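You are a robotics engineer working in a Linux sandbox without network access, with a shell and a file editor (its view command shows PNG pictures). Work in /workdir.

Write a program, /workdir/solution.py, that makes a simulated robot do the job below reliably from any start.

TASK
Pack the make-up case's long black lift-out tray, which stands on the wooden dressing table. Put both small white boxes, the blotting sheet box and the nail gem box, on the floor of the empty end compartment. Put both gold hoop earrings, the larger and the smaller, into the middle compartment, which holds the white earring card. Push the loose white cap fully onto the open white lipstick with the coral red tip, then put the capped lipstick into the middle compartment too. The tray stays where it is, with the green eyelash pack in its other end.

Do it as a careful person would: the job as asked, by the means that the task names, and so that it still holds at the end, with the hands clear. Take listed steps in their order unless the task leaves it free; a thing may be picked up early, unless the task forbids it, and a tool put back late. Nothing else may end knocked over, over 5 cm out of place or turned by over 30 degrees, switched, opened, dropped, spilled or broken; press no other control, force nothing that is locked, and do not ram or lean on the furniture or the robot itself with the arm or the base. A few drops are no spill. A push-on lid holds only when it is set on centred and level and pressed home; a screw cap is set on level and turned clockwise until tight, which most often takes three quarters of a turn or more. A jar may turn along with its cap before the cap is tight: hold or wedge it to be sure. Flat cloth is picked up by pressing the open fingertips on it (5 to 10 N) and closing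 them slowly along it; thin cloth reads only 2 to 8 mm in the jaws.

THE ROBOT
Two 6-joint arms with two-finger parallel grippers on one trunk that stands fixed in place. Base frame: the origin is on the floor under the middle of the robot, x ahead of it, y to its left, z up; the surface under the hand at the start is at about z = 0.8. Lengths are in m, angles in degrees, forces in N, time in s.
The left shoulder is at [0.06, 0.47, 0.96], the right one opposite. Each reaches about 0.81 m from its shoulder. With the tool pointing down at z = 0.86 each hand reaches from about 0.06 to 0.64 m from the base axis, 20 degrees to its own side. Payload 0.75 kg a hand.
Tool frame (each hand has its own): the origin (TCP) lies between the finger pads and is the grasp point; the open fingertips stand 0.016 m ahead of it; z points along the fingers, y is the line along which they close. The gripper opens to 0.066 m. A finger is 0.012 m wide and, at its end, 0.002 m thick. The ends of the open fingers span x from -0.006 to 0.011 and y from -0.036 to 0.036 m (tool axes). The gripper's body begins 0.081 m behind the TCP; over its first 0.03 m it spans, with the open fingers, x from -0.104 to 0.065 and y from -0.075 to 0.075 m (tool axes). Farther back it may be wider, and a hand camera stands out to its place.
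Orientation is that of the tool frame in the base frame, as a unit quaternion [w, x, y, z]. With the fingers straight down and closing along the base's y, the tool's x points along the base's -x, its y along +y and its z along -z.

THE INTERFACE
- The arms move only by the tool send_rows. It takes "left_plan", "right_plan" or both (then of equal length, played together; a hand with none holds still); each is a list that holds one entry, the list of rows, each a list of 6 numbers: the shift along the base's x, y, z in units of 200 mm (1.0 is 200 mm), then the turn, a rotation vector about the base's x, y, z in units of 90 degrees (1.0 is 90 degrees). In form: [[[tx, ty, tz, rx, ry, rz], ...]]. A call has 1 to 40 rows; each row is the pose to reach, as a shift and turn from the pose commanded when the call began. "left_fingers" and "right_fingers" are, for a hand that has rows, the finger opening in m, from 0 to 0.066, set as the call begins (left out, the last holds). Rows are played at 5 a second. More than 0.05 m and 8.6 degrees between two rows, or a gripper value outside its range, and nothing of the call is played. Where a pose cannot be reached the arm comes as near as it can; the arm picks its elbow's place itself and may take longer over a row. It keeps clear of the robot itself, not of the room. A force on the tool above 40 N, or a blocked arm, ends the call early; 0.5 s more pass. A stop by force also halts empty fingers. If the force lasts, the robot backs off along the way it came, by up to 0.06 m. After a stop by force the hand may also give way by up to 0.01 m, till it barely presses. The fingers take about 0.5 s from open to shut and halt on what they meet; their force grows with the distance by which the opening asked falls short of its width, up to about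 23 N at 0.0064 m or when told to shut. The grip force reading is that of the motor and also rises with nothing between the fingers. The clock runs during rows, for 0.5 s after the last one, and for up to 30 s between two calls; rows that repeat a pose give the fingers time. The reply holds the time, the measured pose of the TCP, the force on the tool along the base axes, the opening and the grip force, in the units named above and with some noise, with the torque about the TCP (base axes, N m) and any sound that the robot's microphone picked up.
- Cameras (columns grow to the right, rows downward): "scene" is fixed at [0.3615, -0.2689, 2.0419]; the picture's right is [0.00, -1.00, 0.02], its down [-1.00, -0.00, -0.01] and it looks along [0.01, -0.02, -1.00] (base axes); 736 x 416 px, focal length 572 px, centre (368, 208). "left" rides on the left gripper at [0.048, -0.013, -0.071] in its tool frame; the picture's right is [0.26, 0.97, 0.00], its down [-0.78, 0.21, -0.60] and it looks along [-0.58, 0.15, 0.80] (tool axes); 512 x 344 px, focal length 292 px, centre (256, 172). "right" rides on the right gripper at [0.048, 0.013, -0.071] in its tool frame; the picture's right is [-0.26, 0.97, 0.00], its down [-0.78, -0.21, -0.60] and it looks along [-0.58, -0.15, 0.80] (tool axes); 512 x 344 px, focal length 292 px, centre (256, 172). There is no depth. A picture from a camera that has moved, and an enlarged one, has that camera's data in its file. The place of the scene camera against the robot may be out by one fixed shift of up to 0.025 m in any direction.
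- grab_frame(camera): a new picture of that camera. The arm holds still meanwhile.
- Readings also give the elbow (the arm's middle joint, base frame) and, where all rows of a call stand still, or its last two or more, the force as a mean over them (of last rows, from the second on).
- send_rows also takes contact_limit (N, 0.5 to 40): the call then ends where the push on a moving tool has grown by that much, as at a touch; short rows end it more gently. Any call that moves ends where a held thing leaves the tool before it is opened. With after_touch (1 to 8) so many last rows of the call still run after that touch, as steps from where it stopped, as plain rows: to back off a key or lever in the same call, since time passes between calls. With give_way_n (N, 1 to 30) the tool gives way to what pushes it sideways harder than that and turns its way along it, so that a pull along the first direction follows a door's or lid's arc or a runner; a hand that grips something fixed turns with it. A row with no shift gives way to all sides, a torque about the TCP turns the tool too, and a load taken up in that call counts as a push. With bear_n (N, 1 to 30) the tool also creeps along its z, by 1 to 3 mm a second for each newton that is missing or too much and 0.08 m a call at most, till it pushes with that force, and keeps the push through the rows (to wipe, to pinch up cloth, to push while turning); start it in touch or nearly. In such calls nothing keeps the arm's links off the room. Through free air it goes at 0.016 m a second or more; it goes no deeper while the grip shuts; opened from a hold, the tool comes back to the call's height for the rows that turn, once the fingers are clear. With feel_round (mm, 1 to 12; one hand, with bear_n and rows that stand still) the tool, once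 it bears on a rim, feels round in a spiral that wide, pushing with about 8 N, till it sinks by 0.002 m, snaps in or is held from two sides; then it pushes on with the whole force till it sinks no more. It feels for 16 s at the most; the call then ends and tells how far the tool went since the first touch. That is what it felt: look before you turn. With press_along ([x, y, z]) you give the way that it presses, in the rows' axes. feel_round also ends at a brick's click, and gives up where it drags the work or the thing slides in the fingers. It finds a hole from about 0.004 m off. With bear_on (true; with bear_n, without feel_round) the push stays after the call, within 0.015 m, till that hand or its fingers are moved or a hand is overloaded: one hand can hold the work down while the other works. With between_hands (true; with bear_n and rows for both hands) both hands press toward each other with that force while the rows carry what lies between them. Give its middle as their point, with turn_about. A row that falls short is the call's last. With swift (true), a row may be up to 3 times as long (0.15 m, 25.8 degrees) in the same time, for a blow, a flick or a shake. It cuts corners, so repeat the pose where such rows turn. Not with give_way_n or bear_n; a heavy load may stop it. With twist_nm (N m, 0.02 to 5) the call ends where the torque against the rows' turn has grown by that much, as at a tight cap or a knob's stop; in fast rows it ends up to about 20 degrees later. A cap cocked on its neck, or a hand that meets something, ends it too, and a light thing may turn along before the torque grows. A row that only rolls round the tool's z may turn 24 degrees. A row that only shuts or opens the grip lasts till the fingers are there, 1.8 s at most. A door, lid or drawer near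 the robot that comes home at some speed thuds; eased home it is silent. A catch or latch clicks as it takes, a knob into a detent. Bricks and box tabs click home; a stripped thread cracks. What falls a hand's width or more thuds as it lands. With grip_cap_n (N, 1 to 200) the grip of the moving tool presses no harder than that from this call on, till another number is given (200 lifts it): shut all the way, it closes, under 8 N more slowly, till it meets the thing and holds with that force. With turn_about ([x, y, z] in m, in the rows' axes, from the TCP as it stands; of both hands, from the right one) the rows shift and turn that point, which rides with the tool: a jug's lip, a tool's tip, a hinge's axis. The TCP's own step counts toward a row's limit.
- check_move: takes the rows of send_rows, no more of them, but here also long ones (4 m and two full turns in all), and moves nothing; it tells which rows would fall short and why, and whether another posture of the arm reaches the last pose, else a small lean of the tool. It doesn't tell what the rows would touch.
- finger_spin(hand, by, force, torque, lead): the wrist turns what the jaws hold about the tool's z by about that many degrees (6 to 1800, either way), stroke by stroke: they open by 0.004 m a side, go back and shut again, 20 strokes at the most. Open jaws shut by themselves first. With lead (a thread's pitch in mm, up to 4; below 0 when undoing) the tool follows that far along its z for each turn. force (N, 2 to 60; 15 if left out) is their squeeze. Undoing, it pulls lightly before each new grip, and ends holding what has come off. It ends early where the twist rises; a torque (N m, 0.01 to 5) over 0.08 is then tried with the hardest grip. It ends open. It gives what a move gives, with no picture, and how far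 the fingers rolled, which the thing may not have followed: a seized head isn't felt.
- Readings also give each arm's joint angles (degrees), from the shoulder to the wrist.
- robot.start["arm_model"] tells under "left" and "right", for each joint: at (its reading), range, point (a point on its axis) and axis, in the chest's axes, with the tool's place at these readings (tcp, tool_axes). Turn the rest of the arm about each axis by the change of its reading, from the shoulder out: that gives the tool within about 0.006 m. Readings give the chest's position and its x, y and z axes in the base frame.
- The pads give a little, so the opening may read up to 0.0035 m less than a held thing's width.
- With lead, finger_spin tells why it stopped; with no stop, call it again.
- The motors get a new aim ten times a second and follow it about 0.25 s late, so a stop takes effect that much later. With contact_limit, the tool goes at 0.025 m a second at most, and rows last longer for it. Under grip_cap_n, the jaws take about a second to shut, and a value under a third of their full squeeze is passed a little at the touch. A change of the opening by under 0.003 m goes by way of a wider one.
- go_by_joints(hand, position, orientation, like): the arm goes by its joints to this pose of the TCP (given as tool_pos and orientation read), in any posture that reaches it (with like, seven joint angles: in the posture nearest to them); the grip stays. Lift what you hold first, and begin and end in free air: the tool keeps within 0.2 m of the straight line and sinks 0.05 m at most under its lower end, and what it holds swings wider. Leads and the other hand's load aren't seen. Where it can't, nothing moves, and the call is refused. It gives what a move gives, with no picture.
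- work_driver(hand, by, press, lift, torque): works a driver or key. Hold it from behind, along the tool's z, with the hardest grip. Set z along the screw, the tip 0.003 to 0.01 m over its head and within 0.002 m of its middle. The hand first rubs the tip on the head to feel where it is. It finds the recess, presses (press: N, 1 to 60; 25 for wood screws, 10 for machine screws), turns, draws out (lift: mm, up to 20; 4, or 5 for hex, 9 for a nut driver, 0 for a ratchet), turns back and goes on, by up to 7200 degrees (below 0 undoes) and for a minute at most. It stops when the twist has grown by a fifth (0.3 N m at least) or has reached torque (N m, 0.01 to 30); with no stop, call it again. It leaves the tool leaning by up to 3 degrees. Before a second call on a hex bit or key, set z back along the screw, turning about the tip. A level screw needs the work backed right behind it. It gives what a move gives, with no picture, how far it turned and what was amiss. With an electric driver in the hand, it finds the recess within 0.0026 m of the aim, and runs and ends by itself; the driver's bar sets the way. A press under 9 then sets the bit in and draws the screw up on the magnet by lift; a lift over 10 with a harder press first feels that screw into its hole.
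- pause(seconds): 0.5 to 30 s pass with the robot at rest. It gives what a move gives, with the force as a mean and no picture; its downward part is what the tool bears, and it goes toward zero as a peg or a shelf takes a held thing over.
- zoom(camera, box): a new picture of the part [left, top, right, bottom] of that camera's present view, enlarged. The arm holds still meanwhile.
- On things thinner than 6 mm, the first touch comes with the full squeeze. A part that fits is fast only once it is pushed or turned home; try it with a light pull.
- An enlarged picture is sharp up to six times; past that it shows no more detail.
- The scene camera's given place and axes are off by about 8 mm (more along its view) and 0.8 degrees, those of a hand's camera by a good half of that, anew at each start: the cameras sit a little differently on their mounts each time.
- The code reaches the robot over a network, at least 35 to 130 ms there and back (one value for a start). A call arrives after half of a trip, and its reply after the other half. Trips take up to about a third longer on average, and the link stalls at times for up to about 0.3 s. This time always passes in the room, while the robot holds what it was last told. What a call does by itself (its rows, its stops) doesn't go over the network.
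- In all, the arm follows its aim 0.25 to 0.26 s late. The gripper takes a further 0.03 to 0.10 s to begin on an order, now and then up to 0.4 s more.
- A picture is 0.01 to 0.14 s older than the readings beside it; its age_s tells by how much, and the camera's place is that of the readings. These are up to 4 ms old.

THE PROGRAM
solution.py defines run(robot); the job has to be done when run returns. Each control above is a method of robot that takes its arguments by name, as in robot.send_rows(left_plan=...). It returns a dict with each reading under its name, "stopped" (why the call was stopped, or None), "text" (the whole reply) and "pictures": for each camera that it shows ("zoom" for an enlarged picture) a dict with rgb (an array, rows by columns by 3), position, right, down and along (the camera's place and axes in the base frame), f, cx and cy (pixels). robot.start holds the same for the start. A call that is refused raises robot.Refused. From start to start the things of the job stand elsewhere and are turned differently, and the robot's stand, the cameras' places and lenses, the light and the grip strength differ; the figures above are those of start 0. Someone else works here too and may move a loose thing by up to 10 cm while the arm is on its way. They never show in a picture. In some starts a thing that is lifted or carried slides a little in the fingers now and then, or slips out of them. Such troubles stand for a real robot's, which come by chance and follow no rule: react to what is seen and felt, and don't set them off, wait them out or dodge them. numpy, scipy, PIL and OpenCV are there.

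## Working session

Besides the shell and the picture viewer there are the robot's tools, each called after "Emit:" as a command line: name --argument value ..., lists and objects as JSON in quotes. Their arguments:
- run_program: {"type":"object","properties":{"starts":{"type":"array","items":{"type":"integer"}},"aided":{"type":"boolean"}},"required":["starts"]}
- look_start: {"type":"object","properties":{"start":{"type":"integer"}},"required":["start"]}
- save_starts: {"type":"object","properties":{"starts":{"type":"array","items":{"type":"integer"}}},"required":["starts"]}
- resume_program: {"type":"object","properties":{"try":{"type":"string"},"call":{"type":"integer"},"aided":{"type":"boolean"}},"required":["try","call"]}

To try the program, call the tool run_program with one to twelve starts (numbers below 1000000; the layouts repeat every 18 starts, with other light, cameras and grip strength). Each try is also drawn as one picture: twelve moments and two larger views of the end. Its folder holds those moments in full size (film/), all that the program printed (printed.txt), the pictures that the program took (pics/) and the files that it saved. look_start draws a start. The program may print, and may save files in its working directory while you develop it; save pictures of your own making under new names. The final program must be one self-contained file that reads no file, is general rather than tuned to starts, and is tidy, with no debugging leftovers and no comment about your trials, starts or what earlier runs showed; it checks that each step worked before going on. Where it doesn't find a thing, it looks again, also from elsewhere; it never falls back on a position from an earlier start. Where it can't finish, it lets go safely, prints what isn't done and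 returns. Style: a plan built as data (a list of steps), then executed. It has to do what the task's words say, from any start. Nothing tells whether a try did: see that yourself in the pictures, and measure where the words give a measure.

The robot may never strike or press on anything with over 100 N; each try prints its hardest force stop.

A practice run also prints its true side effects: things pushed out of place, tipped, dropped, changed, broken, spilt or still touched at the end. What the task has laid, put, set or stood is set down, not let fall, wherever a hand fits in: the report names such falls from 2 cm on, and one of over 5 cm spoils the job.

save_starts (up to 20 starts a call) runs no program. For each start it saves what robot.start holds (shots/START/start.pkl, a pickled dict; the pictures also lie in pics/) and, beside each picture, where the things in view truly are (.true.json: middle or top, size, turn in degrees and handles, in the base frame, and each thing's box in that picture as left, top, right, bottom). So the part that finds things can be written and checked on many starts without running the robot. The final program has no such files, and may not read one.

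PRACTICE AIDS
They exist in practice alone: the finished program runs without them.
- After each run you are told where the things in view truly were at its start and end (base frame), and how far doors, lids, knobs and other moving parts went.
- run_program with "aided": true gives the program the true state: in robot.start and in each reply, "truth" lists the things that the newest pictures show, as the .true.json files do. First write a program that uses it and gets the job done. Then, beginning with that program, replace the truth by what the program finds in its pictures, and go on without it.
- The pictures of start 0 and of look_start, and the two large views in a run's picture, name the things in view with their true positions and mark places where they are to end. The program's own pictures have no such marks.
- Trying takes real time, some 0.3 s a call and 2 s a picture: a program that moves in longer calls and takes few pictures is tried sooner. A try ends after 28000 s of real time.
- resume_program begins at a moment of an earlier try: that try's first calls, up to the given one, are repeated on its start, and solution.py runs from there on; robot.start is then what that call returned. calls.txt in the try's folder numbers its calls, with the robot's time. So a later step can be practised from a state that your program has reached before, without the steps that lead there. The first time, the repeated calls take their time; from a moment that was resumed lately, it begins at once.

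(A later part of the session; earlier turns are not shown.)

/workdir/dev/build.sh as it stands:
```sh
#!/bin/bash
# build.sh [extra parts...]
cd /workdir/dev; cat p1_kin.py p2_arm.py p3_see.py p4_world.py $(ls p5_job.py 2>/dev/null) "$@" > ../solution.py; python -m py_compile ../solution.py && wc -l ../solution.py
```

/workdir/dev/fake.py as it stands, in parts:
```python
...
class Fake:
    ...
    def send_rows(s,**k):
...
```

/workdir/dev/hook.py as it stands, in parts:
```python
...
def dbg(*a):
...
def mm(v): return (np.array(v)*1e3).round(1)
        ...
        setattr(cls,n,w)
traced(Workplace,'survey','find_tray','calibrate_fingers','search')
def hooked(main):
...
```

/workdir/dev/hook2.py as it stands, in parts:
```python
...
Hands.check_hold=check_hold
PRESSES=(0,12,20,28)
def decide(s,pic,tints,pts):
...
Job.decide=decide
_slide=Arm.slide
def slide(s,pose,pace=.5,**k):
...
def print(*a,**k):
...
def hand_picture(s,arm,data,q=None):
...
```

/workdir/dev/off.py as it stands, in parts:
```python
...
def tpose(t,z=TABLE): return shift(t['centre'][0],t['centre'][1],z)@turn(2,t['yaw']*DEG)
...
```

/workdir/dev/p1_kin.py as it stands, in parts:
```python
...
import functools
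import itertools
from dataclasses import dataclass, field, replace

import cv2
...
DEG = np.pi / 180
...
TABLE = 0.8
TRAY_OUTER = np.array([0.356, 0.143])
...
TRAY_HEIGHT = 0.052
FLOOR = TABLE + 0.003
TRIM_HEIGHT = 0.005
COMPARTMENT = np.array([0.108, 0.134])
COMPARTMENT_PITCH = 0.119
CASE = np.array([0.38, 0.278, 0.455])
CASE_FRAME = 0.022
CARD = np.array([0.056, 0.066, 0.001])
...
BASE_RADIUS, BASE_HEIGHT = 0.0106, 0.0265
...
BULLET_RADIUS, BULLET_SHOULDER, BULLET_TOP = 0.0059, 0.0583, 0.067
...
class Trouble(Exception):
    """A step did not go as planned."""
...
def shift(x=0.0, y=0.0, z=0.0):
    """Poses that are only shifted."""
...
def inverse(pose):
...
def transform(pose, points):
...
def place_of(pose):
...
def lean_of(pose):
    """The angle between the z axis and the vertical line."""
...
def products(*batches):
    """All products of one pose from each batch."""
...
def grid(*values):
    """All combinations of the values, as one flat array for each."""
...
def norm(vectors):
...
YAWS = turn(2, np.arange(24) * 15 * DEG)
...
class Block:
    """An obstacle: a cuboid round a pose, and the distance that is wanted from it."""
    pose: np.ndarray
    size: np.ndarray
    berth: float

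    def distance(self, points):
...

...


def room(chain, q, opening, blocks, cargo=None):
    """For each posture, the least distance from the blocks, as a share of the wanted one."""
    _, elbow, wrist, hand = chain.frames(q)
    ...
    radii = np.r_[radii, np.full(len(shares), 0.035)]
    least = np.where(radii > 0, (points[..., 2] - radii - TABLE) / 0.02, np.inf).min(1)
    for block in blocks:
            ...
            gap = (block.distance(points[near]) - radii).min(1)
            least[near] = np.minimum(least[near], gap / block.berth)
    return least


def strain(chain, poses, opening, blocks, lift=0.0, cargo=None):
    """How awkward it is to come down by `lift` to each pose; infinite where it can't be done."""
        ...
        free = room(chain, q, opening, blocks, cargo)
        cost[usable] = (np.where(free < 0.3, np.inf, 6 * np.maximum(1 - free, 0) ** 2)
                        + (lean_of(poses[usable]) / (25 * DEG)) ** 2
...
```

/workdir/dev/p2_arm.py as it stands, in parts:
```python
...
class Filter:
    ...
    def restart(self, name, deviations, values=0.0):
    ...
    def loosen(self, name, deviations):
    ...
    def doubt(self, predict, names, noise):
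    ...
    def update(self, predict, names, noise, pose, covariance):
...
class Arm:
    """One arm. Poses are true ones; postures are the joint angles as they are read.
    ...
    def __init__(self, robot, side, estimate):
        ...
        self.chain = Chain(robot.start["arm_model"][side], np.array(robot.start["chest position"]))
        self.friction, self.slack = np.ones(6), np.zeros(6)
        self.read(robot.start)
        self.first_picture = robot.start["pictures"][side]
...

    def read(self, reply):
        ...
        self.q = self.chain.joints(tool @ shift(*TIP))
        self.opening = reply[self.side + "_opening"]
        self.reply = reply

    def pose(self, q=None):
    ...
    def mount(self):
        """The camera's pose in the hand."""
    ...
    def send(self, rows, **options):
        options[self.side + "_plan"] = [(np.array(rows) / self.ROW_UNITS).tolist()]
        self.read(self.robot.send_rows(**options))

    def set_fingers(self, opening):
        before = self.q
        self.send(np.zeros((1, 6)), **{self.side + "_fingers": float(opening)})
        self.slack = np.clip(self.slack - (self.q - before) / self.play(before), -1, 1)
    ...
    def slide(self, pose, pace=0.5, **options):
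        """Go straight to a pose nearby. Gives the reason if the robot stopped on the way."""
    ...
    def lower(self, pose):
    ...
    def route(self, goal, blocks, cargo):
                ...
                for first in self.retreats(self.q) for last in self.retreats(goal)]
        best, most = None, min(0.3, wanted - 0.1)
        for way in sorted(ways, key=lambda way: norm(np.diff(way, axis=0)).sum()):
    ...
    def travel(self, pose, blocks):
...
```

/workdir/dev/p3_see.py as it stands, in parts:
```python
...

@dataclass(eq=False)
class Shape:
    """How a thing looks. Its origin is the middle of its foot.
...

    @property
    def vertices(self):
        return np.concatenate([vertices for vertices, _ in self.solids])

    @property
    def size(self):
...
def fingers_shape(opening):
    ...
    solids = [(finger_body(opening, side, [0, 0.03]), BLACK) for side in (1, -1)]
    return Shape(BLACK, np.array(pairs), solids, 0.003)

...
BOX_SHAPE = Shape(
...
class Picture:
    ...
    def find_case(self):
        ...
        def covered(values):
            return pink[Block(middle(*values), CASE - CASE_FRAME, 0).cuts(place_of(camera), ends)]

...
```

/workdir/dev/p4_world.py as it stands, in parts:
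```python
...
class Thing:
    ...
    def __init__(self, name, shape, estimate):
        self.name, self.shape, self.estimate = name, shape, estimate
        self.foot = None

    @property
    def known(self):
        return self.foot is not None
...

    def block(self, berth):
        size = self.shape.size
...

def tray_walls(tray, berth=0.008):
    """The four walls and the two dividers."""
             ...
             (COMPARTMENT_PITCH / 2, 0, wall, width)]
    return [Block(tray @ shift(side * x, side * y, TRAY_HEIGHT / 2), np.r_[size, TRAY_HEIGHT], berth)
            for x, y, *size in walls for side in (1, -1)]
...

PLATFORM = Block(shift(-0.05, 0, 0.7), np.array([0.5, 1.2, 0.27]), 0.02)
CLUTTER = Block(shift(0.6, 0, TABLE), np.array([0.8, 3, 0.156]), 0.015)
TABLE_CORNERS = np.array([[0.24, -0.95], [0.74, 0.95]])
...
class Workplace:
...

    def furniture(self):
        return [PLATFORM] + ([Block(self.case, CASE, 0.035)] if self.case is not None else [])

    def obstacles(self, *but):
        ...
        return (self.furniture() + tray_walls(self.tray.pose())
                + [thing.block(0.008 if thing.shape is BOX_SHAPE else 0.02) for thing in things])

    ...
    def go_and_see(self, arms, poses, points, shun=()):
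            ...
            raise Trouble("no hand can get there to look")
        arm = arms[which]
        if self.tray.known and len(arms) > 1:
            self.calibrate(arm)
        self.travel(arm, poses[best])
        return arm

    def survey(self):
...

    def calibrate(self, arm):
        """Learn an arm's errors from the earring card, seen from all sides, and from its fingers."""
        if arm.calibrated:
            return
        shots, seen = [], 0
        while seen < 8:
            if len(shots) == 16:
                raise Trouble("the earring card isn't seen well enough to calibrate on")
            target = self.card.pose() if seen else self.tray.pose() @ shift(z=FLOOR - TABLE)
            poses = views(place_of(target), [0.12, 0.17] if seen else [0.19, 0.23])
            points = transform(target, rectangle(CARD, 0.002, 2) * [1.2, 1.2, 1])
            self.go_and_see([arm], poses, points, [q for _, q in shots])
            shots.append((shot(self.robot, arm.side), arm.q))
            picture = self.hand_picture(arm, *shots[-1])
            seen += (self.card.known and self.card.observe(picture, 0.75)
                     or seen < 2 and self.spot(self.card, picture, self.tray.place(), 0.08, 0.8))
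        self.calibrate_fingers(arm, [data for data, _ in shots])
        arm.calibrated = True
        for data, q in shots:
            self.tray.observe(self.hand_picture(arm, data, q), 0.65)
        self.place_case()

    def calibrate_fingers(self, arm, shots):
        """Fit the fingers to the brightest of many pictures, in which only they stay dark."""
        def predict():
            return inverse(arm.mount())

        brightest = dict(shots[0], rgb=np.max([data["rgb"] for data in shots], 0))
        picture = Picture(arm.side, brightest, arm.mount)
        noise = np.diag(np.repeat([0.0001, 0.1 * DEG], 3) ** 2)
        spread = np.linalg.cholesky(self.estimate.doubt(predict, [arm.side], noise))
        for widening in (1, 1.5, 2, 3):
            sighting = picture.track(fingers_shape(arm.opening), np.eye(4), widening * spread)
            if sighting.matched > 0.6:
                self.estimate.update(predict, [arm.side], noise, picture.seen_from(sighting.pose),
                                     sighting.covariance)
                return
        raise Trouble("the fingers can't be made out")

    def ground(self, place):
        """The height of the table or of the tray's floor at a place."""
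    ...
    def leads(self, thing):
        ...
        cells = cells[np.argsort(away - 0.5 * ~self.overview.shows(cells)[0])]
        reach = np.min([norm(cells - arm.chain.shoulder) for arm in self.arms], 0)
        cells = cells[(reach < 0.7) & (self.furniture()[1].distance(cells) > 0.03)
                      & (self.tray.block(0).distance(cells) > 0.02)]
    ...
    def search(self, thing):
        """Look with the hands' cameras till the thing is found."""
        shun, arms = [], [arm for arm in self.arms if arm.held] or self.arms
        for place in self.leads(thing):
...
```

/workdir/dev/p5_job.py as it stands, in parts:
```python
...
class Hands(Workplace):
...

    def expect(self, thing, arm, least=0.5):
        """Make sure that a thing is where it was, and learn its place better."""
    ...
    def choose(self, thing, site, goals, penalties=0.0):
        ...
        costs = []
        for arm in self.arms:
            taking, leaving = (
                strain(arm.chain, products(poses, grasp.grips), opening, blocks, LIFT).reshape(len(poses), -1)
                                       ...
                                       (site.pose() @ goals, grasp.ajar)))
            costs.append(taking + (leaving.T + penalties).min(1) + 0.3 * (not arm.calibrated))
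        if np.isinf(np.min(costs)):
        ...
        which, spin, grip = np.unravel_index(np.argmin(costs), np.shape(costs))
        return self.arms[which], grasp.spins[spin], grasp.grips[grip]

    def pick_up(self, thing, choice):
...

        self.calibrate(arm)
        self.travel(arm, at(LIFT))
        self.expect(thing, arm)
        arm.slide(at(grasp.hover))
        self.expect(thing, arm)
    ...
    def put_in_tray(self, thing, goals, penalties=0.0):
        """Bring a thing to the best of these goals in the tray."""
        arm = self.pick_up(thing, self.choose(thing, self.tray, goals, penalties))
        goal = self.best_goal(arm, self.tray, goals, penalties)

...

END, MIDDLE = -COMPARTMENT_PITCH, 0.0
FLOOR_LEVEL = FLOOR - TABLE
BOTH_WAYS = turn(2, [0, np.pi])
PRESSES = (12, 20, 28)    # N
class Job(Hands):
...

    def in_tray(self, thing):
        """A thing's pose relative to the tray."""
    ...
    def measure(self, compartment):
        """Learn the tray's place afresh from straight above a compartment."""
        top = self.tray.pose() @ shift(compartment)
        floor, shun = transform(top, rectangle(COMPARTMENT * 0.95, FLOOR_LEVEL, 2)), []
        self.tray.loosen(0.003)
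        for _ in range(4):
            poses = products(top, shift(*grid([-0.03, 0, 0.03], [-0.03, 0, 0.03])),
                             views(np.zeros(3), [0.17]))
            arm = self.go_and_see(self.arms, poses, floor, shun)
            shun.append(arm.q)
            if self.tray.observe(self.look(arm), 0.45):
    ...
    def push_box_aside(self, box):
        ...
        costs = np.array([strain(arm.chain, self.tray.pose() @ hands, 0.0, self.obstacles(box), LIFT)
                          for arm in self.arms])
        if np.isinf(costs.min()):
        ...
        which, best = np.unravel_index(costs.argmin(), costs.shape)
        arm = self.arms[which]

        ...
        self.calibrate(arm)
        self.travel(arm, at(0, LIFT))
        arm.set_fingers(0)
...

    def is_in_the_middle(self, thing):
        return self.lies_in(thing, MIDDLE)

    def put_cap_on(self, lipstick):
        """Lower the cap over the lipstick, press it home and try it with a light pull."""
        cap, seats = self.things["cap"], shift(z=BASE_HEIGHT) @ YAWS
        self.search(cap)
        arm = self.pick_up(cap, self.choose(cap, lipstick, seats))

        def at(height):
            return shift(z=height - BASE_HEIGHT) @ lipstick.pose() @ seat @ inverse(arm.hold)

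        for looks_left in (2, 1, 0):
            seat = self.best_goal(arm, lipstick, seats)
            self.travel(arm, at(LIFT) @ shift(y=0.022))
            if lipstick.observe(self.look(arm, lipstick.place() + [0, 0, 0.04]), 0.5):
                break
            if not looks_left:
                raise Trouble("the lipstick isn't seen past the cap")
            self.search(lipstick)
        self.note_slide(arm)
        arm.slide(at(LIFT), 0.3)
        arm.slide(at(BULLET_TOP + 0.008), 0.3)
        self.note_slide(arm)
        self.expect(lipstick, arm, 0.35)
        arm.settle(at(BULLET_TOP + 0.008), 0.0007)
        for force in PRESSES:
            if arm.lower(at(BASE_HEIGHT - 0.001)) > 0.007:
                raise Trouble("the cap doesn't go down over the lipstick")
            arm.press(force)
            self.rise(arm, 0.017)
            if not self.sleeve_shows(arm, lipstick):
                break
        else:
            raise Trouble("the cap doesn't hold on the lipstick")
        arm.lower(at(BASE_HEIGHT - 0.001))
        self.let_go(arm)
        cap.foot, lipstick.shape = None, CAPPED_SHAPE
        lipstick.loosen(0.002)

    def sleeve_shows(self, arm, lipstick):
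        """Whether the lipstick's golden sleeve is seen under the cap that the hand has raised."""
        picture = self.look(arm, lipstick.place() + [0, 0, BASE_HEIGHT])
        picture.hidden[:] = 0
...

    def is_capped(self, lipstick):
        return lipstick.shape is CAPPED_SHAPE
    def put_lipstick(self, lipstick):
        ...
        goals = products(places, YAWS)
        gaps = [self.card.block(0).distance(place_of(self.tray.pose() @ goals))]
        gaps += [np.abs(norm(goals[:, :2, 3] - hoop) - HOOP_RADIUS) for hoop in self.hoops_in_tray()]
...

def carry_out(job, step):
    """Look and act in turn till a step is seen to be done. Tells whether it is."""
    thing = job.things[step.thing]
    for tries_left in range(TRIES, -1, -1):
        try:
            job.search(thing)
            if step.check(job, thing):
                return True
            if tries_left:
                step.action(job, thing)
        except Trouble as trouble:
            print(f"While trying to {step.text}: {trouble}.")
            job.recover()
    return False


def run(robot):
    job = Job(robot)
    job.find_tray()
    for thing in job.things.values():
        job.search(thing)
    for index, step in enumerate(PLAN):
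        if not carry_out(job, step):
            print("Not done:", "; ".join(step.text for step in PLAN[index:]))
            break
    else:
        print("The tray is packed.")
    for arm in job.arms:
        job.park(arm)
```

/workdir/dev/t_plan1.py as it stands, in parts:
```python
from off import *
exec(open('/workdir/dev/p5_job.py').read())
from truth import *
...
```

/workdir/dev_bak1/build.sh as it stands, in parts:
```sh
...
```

```bash
cd /workdir/dev; cat > ed.py <<'EOF'
def sub(f,a,b,n=1):
    s=open(f).read(); assert s.count(a)>=1,(f,a); open(f,'w').write(s.replace(a,b) if n==0 else s.replace(a,b,n))
def between(f,a,b,new):
    s=open(f).read(); i=s.index(a); j=s.index(b,i+1) if b else len(s); open(f,'w').write(s[:i]+new+s[j:])
EOF
python - <<'EOF'
from ed import *
# margins
sub('p1_kin.py','''    """An obstacle: a cuboid round a pose, and the distance that is wanted from it."""
    pose: np.ndarray
    size: np.ndarray
    berth: float
''','''    """An obstacle: a cuboid round a pose, with the least and the wanted distance from it."""
    pose: np.ndarray
    size: np.ndarray
    berth: tuple = WIDE_BERTH
''')
sub('p1_kin.py','''@dataclass
class Block:''','''TIGHT_BERTH, WIDE_BERTH = (0.0, 0.008), (0.006, 0.02)


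@dataclass
class Block:''')
sub('p1_kin.py','''    """For each posture, the least distance from the blocks, as a share of the wanted one."""''','''    """For each posture its room: 0 at the least distance from a block, 1 at the wanted one."""
    def share(gap, berth):
        return (gap - berth[0]) / (berth[1] - berth[0])
''')
sub('p1_kin.py','''    least = np.where(radii > 0, (points[..., 2] - radii - TABLE) / 0.02, np.inf).min(1)''','''    least = share(np.where(radii > 0, points[..., 2] - radii - TABLE, np.inf).min(1), WIDE_BERTH)''')
sub('p1_kin.py','gap / block.berth)','share(gap, block.berth))')
sub('p1_kin.py','np.where(free < 0.3, np.inf, 6 * np.maximum(1 - free, 0) ** 2)','np.where(free < 0, np.inf, 4 * np.maximum(1 - free, 0) ** 2)')
sub('p2_arm.py','min(0.3, wanted - 0.1)','min(0, wanted - 0.15)')
sub('p2_arm.py','''        self.read(self.robot.send_rows(**options))
''','''        try:
            self.read(self.robot.send_rows(**options))
        except self.robot.Refused as refusal:
            raise Trouble(f"a move was refused ({refusal})") from refusal
''')
sub('p2_arm.py','''        self.opening = reply[self.side + "_opening"]
''','''        self.opening = reply[self.side + "_opening"]
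        self.sounds += reply.get("heard") or ""
''')
sub('p2_arm.py','''        self.friction, self.slack = np.ones(6), np.zeros(6)
''','''        self.friction, self.slack, self.sounds = np.ones(6), np.zeros(6), ""
''')
sub('p3_see.py','CASE - CASE_FRAME, 0)','CASE - CASE_FRAME)')
sub('p3_see.py','''    return Shape(BLACK, np.array(pairs), solids, 0.003)''','''    return Shape(BLACK, np.array(pairs), solids, 0.003, glare=0.35)''')
f='p4_world.py'
sub(f,'''        self.foot = None

    @property''','''        self.foot = None
        estimate.restart(name, np.zeros(3))

    @property''')
sub(f,'def block(self, berth):','def block(self, berth=WIDE_BERTH):')
sub(f,'def tray_walls(tray, berth=0.008):','def tray_walls(tray):')
sub(f,'np.r_[size, TRAY_HEIGHT], berth)','np.r_[size, TRAY_HEIGHT], TIGHT_BERTH)')
sub(f,'np.array([0.5, 1.2, 0.27]), 0.02)','np.array([0.5, 1.2, 0.27]))')
sub(f,'np.array([0.8, 3, 0.156]), 0.015)','np.array([0.8, 3, 0.156]), (0.004, 0.015))')
sub(f,'Block(self.case, CASE, 0.035)','Block(self.case, CASE, (0.01, 0.035))')
sub(f,'thing.block(0.008 if thing.shape is BOX_SHAPE else 0.02)','thing.block(TIGHT_BERTH if thing.shape is BOX_SHAPE else WIDE_BERTH)')
sub(f,'.block(0)','.block()',0); sub('p5_job.py','.block(0)','.block()',0)
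sub(f,'''        arm = arms[which]
        if self.tray.known and len(arms) > 1:
            self.calibrate(arm)
        self.travel(arm, poses[best])
        return arm
''','''        self.travel(arms[which], poses[best])
        return arms[which]

    def top_views(self, compartment, distances):
        """Poses of a hand above a compartment, and the points round its floor."""
        middle = self.tray.pose() @ shift(compartment)
        aside = shift(*grid([-0.03, 0, 0.03], [-0.03, 0, 0.03]))
        return (products(middle, aside, views(np.zeros(3), distances)),
                transform(middle, rectangle(COMPARTMENT * 0.95, FLOOR_LEVEL, 2)))
''')
sub(f,'''    def furniture(self):''','''    @property
    def ready_arms(self):
        return [arm for arm in self.arms if arm.calibrated]

    def furniture(self):''')
between(f,'    def calibrate(self, arm):','    def ground(self','''    def calibrate(self, arm):
        """Learn an arm's errors from the earring card and from its own fingers.

        Where the pictures don't agree, all that they taught is forgotten and it begins anew.
        """
        estimate, shun = self.estimate, []
        for _ in range(3):
            before = estimate.state.copy(), estimate.covariance.copy(), self.card.foot
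            shots = self.study_card(arm, shun)
            arm.calibrated = bool(shots) and self.study_fingers(arm, [data for data, _ in shots])
            if arm.calibrated:
                for data, q in shots:
                    self.tray.observe(self.hand_picture(arm, data, q), 0.65)
                self.place_case()
                return
            estimate.state, estimate.covariance, self.card.foot = before
        raise Trouble(f"the {arm.side} arm can't be calibrated")

    def study_card(self, arm, shun):
        """See the card from all sides. Gives the pictures with their postures, if they agree."""
        shots, seen = [], 0
        while seen < 8:
            if len(shots) - seen > 3:
                return []
            poses, points = self.top_views(MIDDLE, [0.2])
            if seen:
                poses = views(self.card.place(), [0.12, 0.17])
                points = transform(self.card.pose(), rectangle(CARD * 1.2, 0.002, 2))
            self.go_and_see([arm], poses, points, shun)
            shun.append(arm.q)
            shots.append((shot(self.robot, arm.side), arm.q))
            picture = self.hand_picture(arm, *shots[-1])
            seen += (self.card.observe(picture, 0.75) if self.card.known
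                     else self.spot(self.card, picture, self.tray.place(), 0.08, 0.9))
        return shots

    def study_fingers(self, arm, shots):
        """Fit the fingers to the brightest of many pictures, in which only they stay dark."""
        def predict():
            return inverse(arm.mount())

        brightest = np.max([data["rgb"] for data in shots + [arm.first_picture]], 0)
        picture = Picture(arm.side, dict(shots[0], rgb=brightest), arm.mount)
        noise = np.diag(np.repeat([0.0001, 0.1 * DEG], 3) ** 2)
        spread = np.linalg.cholesky(self.estimate.doubt(predict, [arm.side], noise))
        best = max((picture.track(fingers_shape(arm.opening), np.eye(4), widening * spread)
                    for widening in (1, 1.5, 2, 3)), key=lambda sighting: sighting.quality)
        if best.quality > 0.8:
            self.estimate.update(predict, [arm.side], noise, picture.seen_from(best.pose),
                                 best.covariance)
        return best.quality > 0.8

''')
sub(f,'for arm in self.arms], 0)\n        cells','for arm in self.ready_arms], 0)\n        cells')
sub(f,'[arm for arm in self.arms if arm.held] or self.arms','[arm for arm in self.arms if arm.held] or self.ready_arms')
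sub('p1_kin.py','''FLOOR = TABLE + 0.003
''','''FLOOR_LEVEL = 0.003
FLOOR = TABLE + FLOOR_LEVEL
''')
sub('p1_kin.py','''COMPARTMENT_PITCH = 0.119
''','''COMPARTMENT_PITCH = 0.119
END, MIDDLE = -COMPARTMENT_PITCH, 0.0    # along the tray, whose x axis points to the eyelashes
''')
f='p5_job.py'
sub(f,'''END, MIDDLE = -COMPARTMENT_PITCH, 0.0
FLOOR_LEVEL = FLOOR - TABLE
''','')
sub(f,'''        for arm in self.arms:
            taking''','''        for arm in self.ready_arms:
            taking''')
sub(f,' + 0.3 * (not arm.calibrated))',')')
sub(f,'return self.arms[which], grasp','return self.ready_arms[which], grasp')
sub(f,'''        self.calibrate(arm)
        self.travel(arm, at(LIFT))
        self.expect(thing, arm)
''','''        self.travel(arm, at(LIFT))
        thing.observe(self.look(arm))
''')
sub(f,'''        arm = self.pick_up(thing, self.choose(thing, self.tray, goals, penalties))
''','''        arm = self.holder(thing) or self.pick_up(thing, self.choose(thing, self.tray, goals, penalties))
''')
sub(f,'''    def expect(self''','''    def holder(self, thing):
        return next((arm for arm in self.arms if arm.held is thing), None)

    def expect(self''')
between(f,'        top = self.tray.pose() @ shift(compartment)','            shun.append(arm.q)','''        self.tray.loosen(0.003)
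        shun = []
        for _ in range(4):
            arm = self.go_and_see(self.ready_arms, *self.top_views(compartment, [0.17]), shun)
''')
sub(f,'''                          for arm in self.arms])''','''                          for arm in self.ready_arms])''')
sub(f,'arm = self.arms[which]','arm = self.ready_arms[which]')
sub(f,'''        self.calibrate(arm)
        self.travel(arm, at(0, LIFT))''','''        self.travel(arm, at(0, LIFT))''')
sub(f,'''    def in_tray(self, thing):''','''    def get_ready(self):
        """Find the tray, calibrate the arms that reach into it, and note where the things stand."""
        self.find_tray()
        hands = products(self.tray.pose() @ shift([END, MIDDLE], 0, 0.02), YAWS, FROM_ABOVE)
        costs = {arm: strain(arm.chain, hands, 0.0, self.furniture(), LIFT).min() for arm in self.arms}
        for arm in sorted(self.arms, key=costs.get):
            if costs[arm] < 4:
                with suppress(Trouble):
                    self.calibrate(arm)
        if not self.ready_arms:
            raise Trouble("no arm could be calibrated")
        for thing in self.things.values():
            with suppress(Trouble):
                self.search(thing)

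    def in_tray(self, thing):''')
sub('p1_kin.py','import itertools\n','import itertools\nfrom contextlib import suppress\n')
between(f,'    def put_cap_on(','    def is_capped(','''    def put_cap_on(self, lipstick):
        """Lower the cap over the lipstick, press it home and see that the lipstick comes up with it."""
        cap, seats = self.things["cap"], shift(z=BASE_HEIGHT) @ YAWS
        self.search(cap)
        arm = self.pick_up(cap, self.choose(cap, lipstick, seats))

        def at(height):
            return shift(z=height - BASE_HEIGHT) @ lipstick.pose() @ seat @ inverse(arm.hold)

        def lipstick_stands_there():
            self.travel(arm, at(LIFT) @ shift(y=0.022))
            return lipstick.observe(self.look(arm, lipstick.place() + [0, 0, 0.04]), 0.5)

        for looks_left in (2, 1, 0):
            seat = self.best_goal(arm, lipstick, seats)
            if lipstick_stands_there():
                break
            if not looks_left:
                raise Trouble("the lipstick isn't seen past the cap")
            self.search(lipstick)
        self.note_slide(arm)
        arm.slide(at(LIFT), 0.3)
        arm.lower(at(BULLET_TOP + 0.008))
        self.note_slide(arm)
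        arm.settle(at(BULLET_TOP + 0.008), 0.0007)
        arm.sounds = ""
        if arm.lower(at(BASE_HEIGHT - 0.001)) > 0.008:
            raise Trouble("the cap doesn't go down over the lipstick")
        for force in PRESSES:
            arm.press(force)
            if "snap" in arm.sounds:
                break
        else:
            raise Trouble("the cap doesn't snap on")
        self.rise(arm, LIFT - BASE_HEIGHT)
        if lipstick_stands_there():
            raise Trouble("the cap doesn't hold on the lipstick")
        self.origin = at(BASE_HEIGHT)
        cap.foot, lipstick.shape = None, CAPPED_SHAPE
        arm.held, arm.hold = lipstick, arm.hold @ shift(z=-BASE_HEIGHT)

''')
sub(f,'''    def is_in_the_middle(self, thing):
        return self.lies_in(thing, MIDDLE)''','''    def is_in_the_middle(self, thing):
        return not self.holder(thing) and self.lies_in(thing, MIDDLE)''')
between(f,'def carry_out(',None,'''def carry_out(job, step):
    """Look and act in turn till a step is seen to be done. Tells whether it is."""
    thing = job.things[step.thing]
    for tries_left in range(TRIES, -1, -1):
        try:
            if not job.holder(thing):
                job.search(thing)
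            if step.check(job, thing):
                return True
            if tries_left:
                step.action(job, thing)
        except Trouble as trouble:
            print(f"While trying to {step.text}: {trouble}.")
            job.recover()
    return False


def run(robot):
    job, steps = Job(robot), list(PLAN)
    try:
        job.get_ready()
        while steps and carry_out(job, steps[0]):
            steps.pop(0)
        job.recover()
        for arm in job.arms:
            job.park(arm)
    except Trouble as trouble:
        print(f"Stopped: {trouble}.")
    print("Not done: " + "; ".join(step.text for step in steps) if steps else "The tray is packed.")
''')
s=open('hook2.py').read(); a=s.index('PRESSES=(0'); b=s.index('_slide=Arm.slide'); open('hook2.py','w').write(s[:a]+s[b:]+'''
_sf=Workplace.study_fingers
def study_fingers(s,arm,shots):
    r=_sf(s,arm,shots); dbg('  fingers',arm.side,r,'%.2f'%Picture.last.quality,mm(s.estimate[arm.side][13:16])); return r
Workplace.study_fingers=study_fingers
''')
sub('hook.py',"'calibrate_fingers'","'calibrate'")
EOF
cat > sim.py <<'EOF'
"""logic-level simulation: perfect kinematics, truth instead of vision"""
from off import *
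import off
exec(open('/workdir/dev/p5_job.py').read())
from truth import *
from fake import Fake
NAMES=dict(zip(['first box','second box','first hoop','second hoop','cap','lipstick'],['blotting sheet box','nail gem box','hoop60','hoop62','lipstick cap','lipstick']))
def simulate(s,seed=0,jitter=0.0,verbose=False):
    rng=np.random.default_rng(seed); T=layout(s); rob=Fake(s); log=[]
    Arm.PLAY=np.full(6,1e-6); Arm.PLAY_BY_LOAD=Arm.SAG_BY_LOAD=np.zeros(6); Arm.learn_play=lambda *a: None
    names=dict(NAMES)
    if seed%2: names['first box'],names['second box']=names['second box'],names['first box']
    if seed//2%2: names['first hoop'],names['second hoop']=names['second hoop'],names['first hoop']
    true={n:tpose(T[t]) for n,t in names.items()}; tray=tpose(T['lift-out tray']); true['tray']=tray; true['earring card']=tpose(T.get('earring card',T['lift-out tray']),FLOOR)
    case=tpose(T['case'])@shift(z=.2275)
    if jitter:
        n=list(names)[rng.integers(6)]
        for _ in range(100):
            a=rng.uniform(0,7); p=shift(jitter*np.cos(a),jitter*np.sin(a))@true[n]; r=.045 if 'box' in n else .03 if 'hoop' in n else .012
            if Block(tray,np.r_[TRAY_OUTER,.1]).distance(place_of(p))>r+.01 and Block(case,CASE).distance(place_of(p))>r+.01 and p[0,3]>T['lipstick cap']['centre'][0]-.06+r and all(norm(place_of(p)-place_of(true[m]))>r+.05 for m in names if m!=n): true[n]=p; log.append('moved %s to %s'%(n,place_of(p)[:2])); break
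    class J(Job):
        def find_tray(j):
            j.case=case; j.tray.assume(tray,.001)
            for a in j.arms: j.park(a)
        def place_case(j): pass
        def study_fingers(j,*a): return True
        def spot(j,thing,pic,place,*a): thing.assume(true[thing.name],.001); return True
        def leads(j,thing): yield place_of(true[thing.name])
        def holds(j,arm): return True
        def note_slide(j,arm): pass
        def note_loss(j,arm): t=arm.held; Job.note_loss(j,arm); true[t.name]=t.pose()
        def push_box_aside(j,b): Job.push_box_aside(j,b); true[b.name]=shift(*rng.normal(0,.0007,2))@b.pose()
        def pick_up(j,t,c):
            if c: log.append('%s%.0f'%(c[0].side[0],lean_of(c[2])/DEG))
            j.w=GRASPS[t.shape].width; return Job.pick_up(j,t,c)
    j=J(rob)
    for st in PLAN: st.action=getattr(J,st.action.__name__)
    def observe(t,pic,*a,**k): return not (t.name=='lipstick' and any('snap' in a.sounds for a in j.arms))
    Thing.observe=observe
    def setf(a,o): a.opening_=max(o,getattr(j,'w',0)) if o==0 else o; a.opening=a.opening_; rob.r=dict(rob.r); rob.r[a.side+'_opening']=a.opening
    Arm.set_fingers=setf
    def press(a,f): a.sounds='snap'
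    Arm.press=press
    G=globals(); G['print']=lambda *a: log.append(' '.join(map(str,a))); G['Job_']=Job
    t0=time.time(); j.get_ready(); log.append('ready '+''.join(a.side[0] for a in j.ready_arms)); ok=all(carry_out(j,st) for st in PLAN)
    for a in j.arms: j.park(a)
    del G['print']; print(s,seed,'OK' if ok else 'FAIL','t=%.0f'%rob.t,'cpu %.0f'%(time.time()-t0),' | '.join(l[:120] for l in log),flush=True)
if __name__=='__main__':
    for s in eval(sys.argv[1]):
        for seed in eval(sys.argv[2]): simulate(s,seed,float(sys.argv[3]) if len(sys.argv)>3 else 0)
EOF
(python sim.py 'range(0,18,2)' '[0]' > /tmp/a.txt 2>&1 &) ; timeout 550 python sim.py 'range(1,18,2)' '[1]' 2>&1 | tail -20; sleep 10; cat /tmp/a.txt
```

```text
1 1 OK t=271 cpu 7 ready lr | l0 | l0 | l0 | r5 | r0
3 1 FAIL t=282 cpu 9 ready lr | l5 | l0 | l0 | r25 | r0 | While trying to put the capped lipstick into the middle compartment: the hand can't bring the lipstick to its place. | r20 | While trying to put the capped lipstick into the middle compartment: the lipstick isn't seen where it was. | r20 | While trying to put the capped lipstick into the middle compartment: the lipstick isn't seen where it was. | r20 | While trying to put the capped lipstick into the middle compartment: the lipstick isn't seen where it was.
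5 1 OK t=252 cpu 6 ready lr | l0 | l0 | l20 | r0 | r0
7 1 OK t=245 cpu 6 ready l | l0 | l0 | l5 | l20 | l0
9 1 OK t=314 cpu 7 ready lr | l5 | r0 | l5 | r0 | l0 | r0 | r0
11 1 OK t=254 cpu 6 ready lr | l0 | l0 | l20 | r0 | r0
13 1 OK t=268 cpu 6 ready lr | l0 | l0 | l15 | r0 | r0
15 1 OK t=265 cpu 6 ready lr | l0 | l5 | l25 | r5 | r0
17 1 OK t=268 cpu 6 ready lr | l10 | l5 | l30 | r0 | r0
0 0 OK t=238 cpu 5 ready r | r0 | r15 | r15 | r0 | r0
2 0 OK t=276 cpu 7 ready lr | l0 | l0 | l10 | r0 | r15
4 0 OK t=262 cpu 6 ready lr | l10 | l0 | l25 | r0 | r0
6 0 OK t=315 cpu 8 ready lr | l5 | r0 | l5 | r0 | l10 | r0 | r10
8 0 OK t=248 cpu 6 ready lr | l5 | l0 | l30 | r0 | r0
10 0 OK t=266 cpu 7 ready lr | l0 | l0 | l10 | r0 | r25
12 0 OK t=271 cpu 6 ready lr | l0 | l0 | l15 | r15 | r0
14 0 OK t=259 cpu 6 ready lr | l0 | l0 | l10 | r5 | r10
16 0 OK t=312 cpu 8 ready lr | l5 | r0 | l5 | r0 | l5 | r0 | r10
```

```bash
cd /workdir/dev; sed -i "s/return not (t.name=='lipstick' and any/return not (t.shape is LIPSTICK_SHAPE and any/" sim.py; python sim.py '[3]' '[1]' | cut -c1-250; ./build.sh hook.py hook2.py
```

```text
3 1 OK t=295 cpu 8 ready lr | l5 | l0 | l0 | r25 | r0 | While trying to put the capped lipstick into the middle compartment: the hand can't bring the lipstick to its place. | r20
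1758 ../solution.py
```

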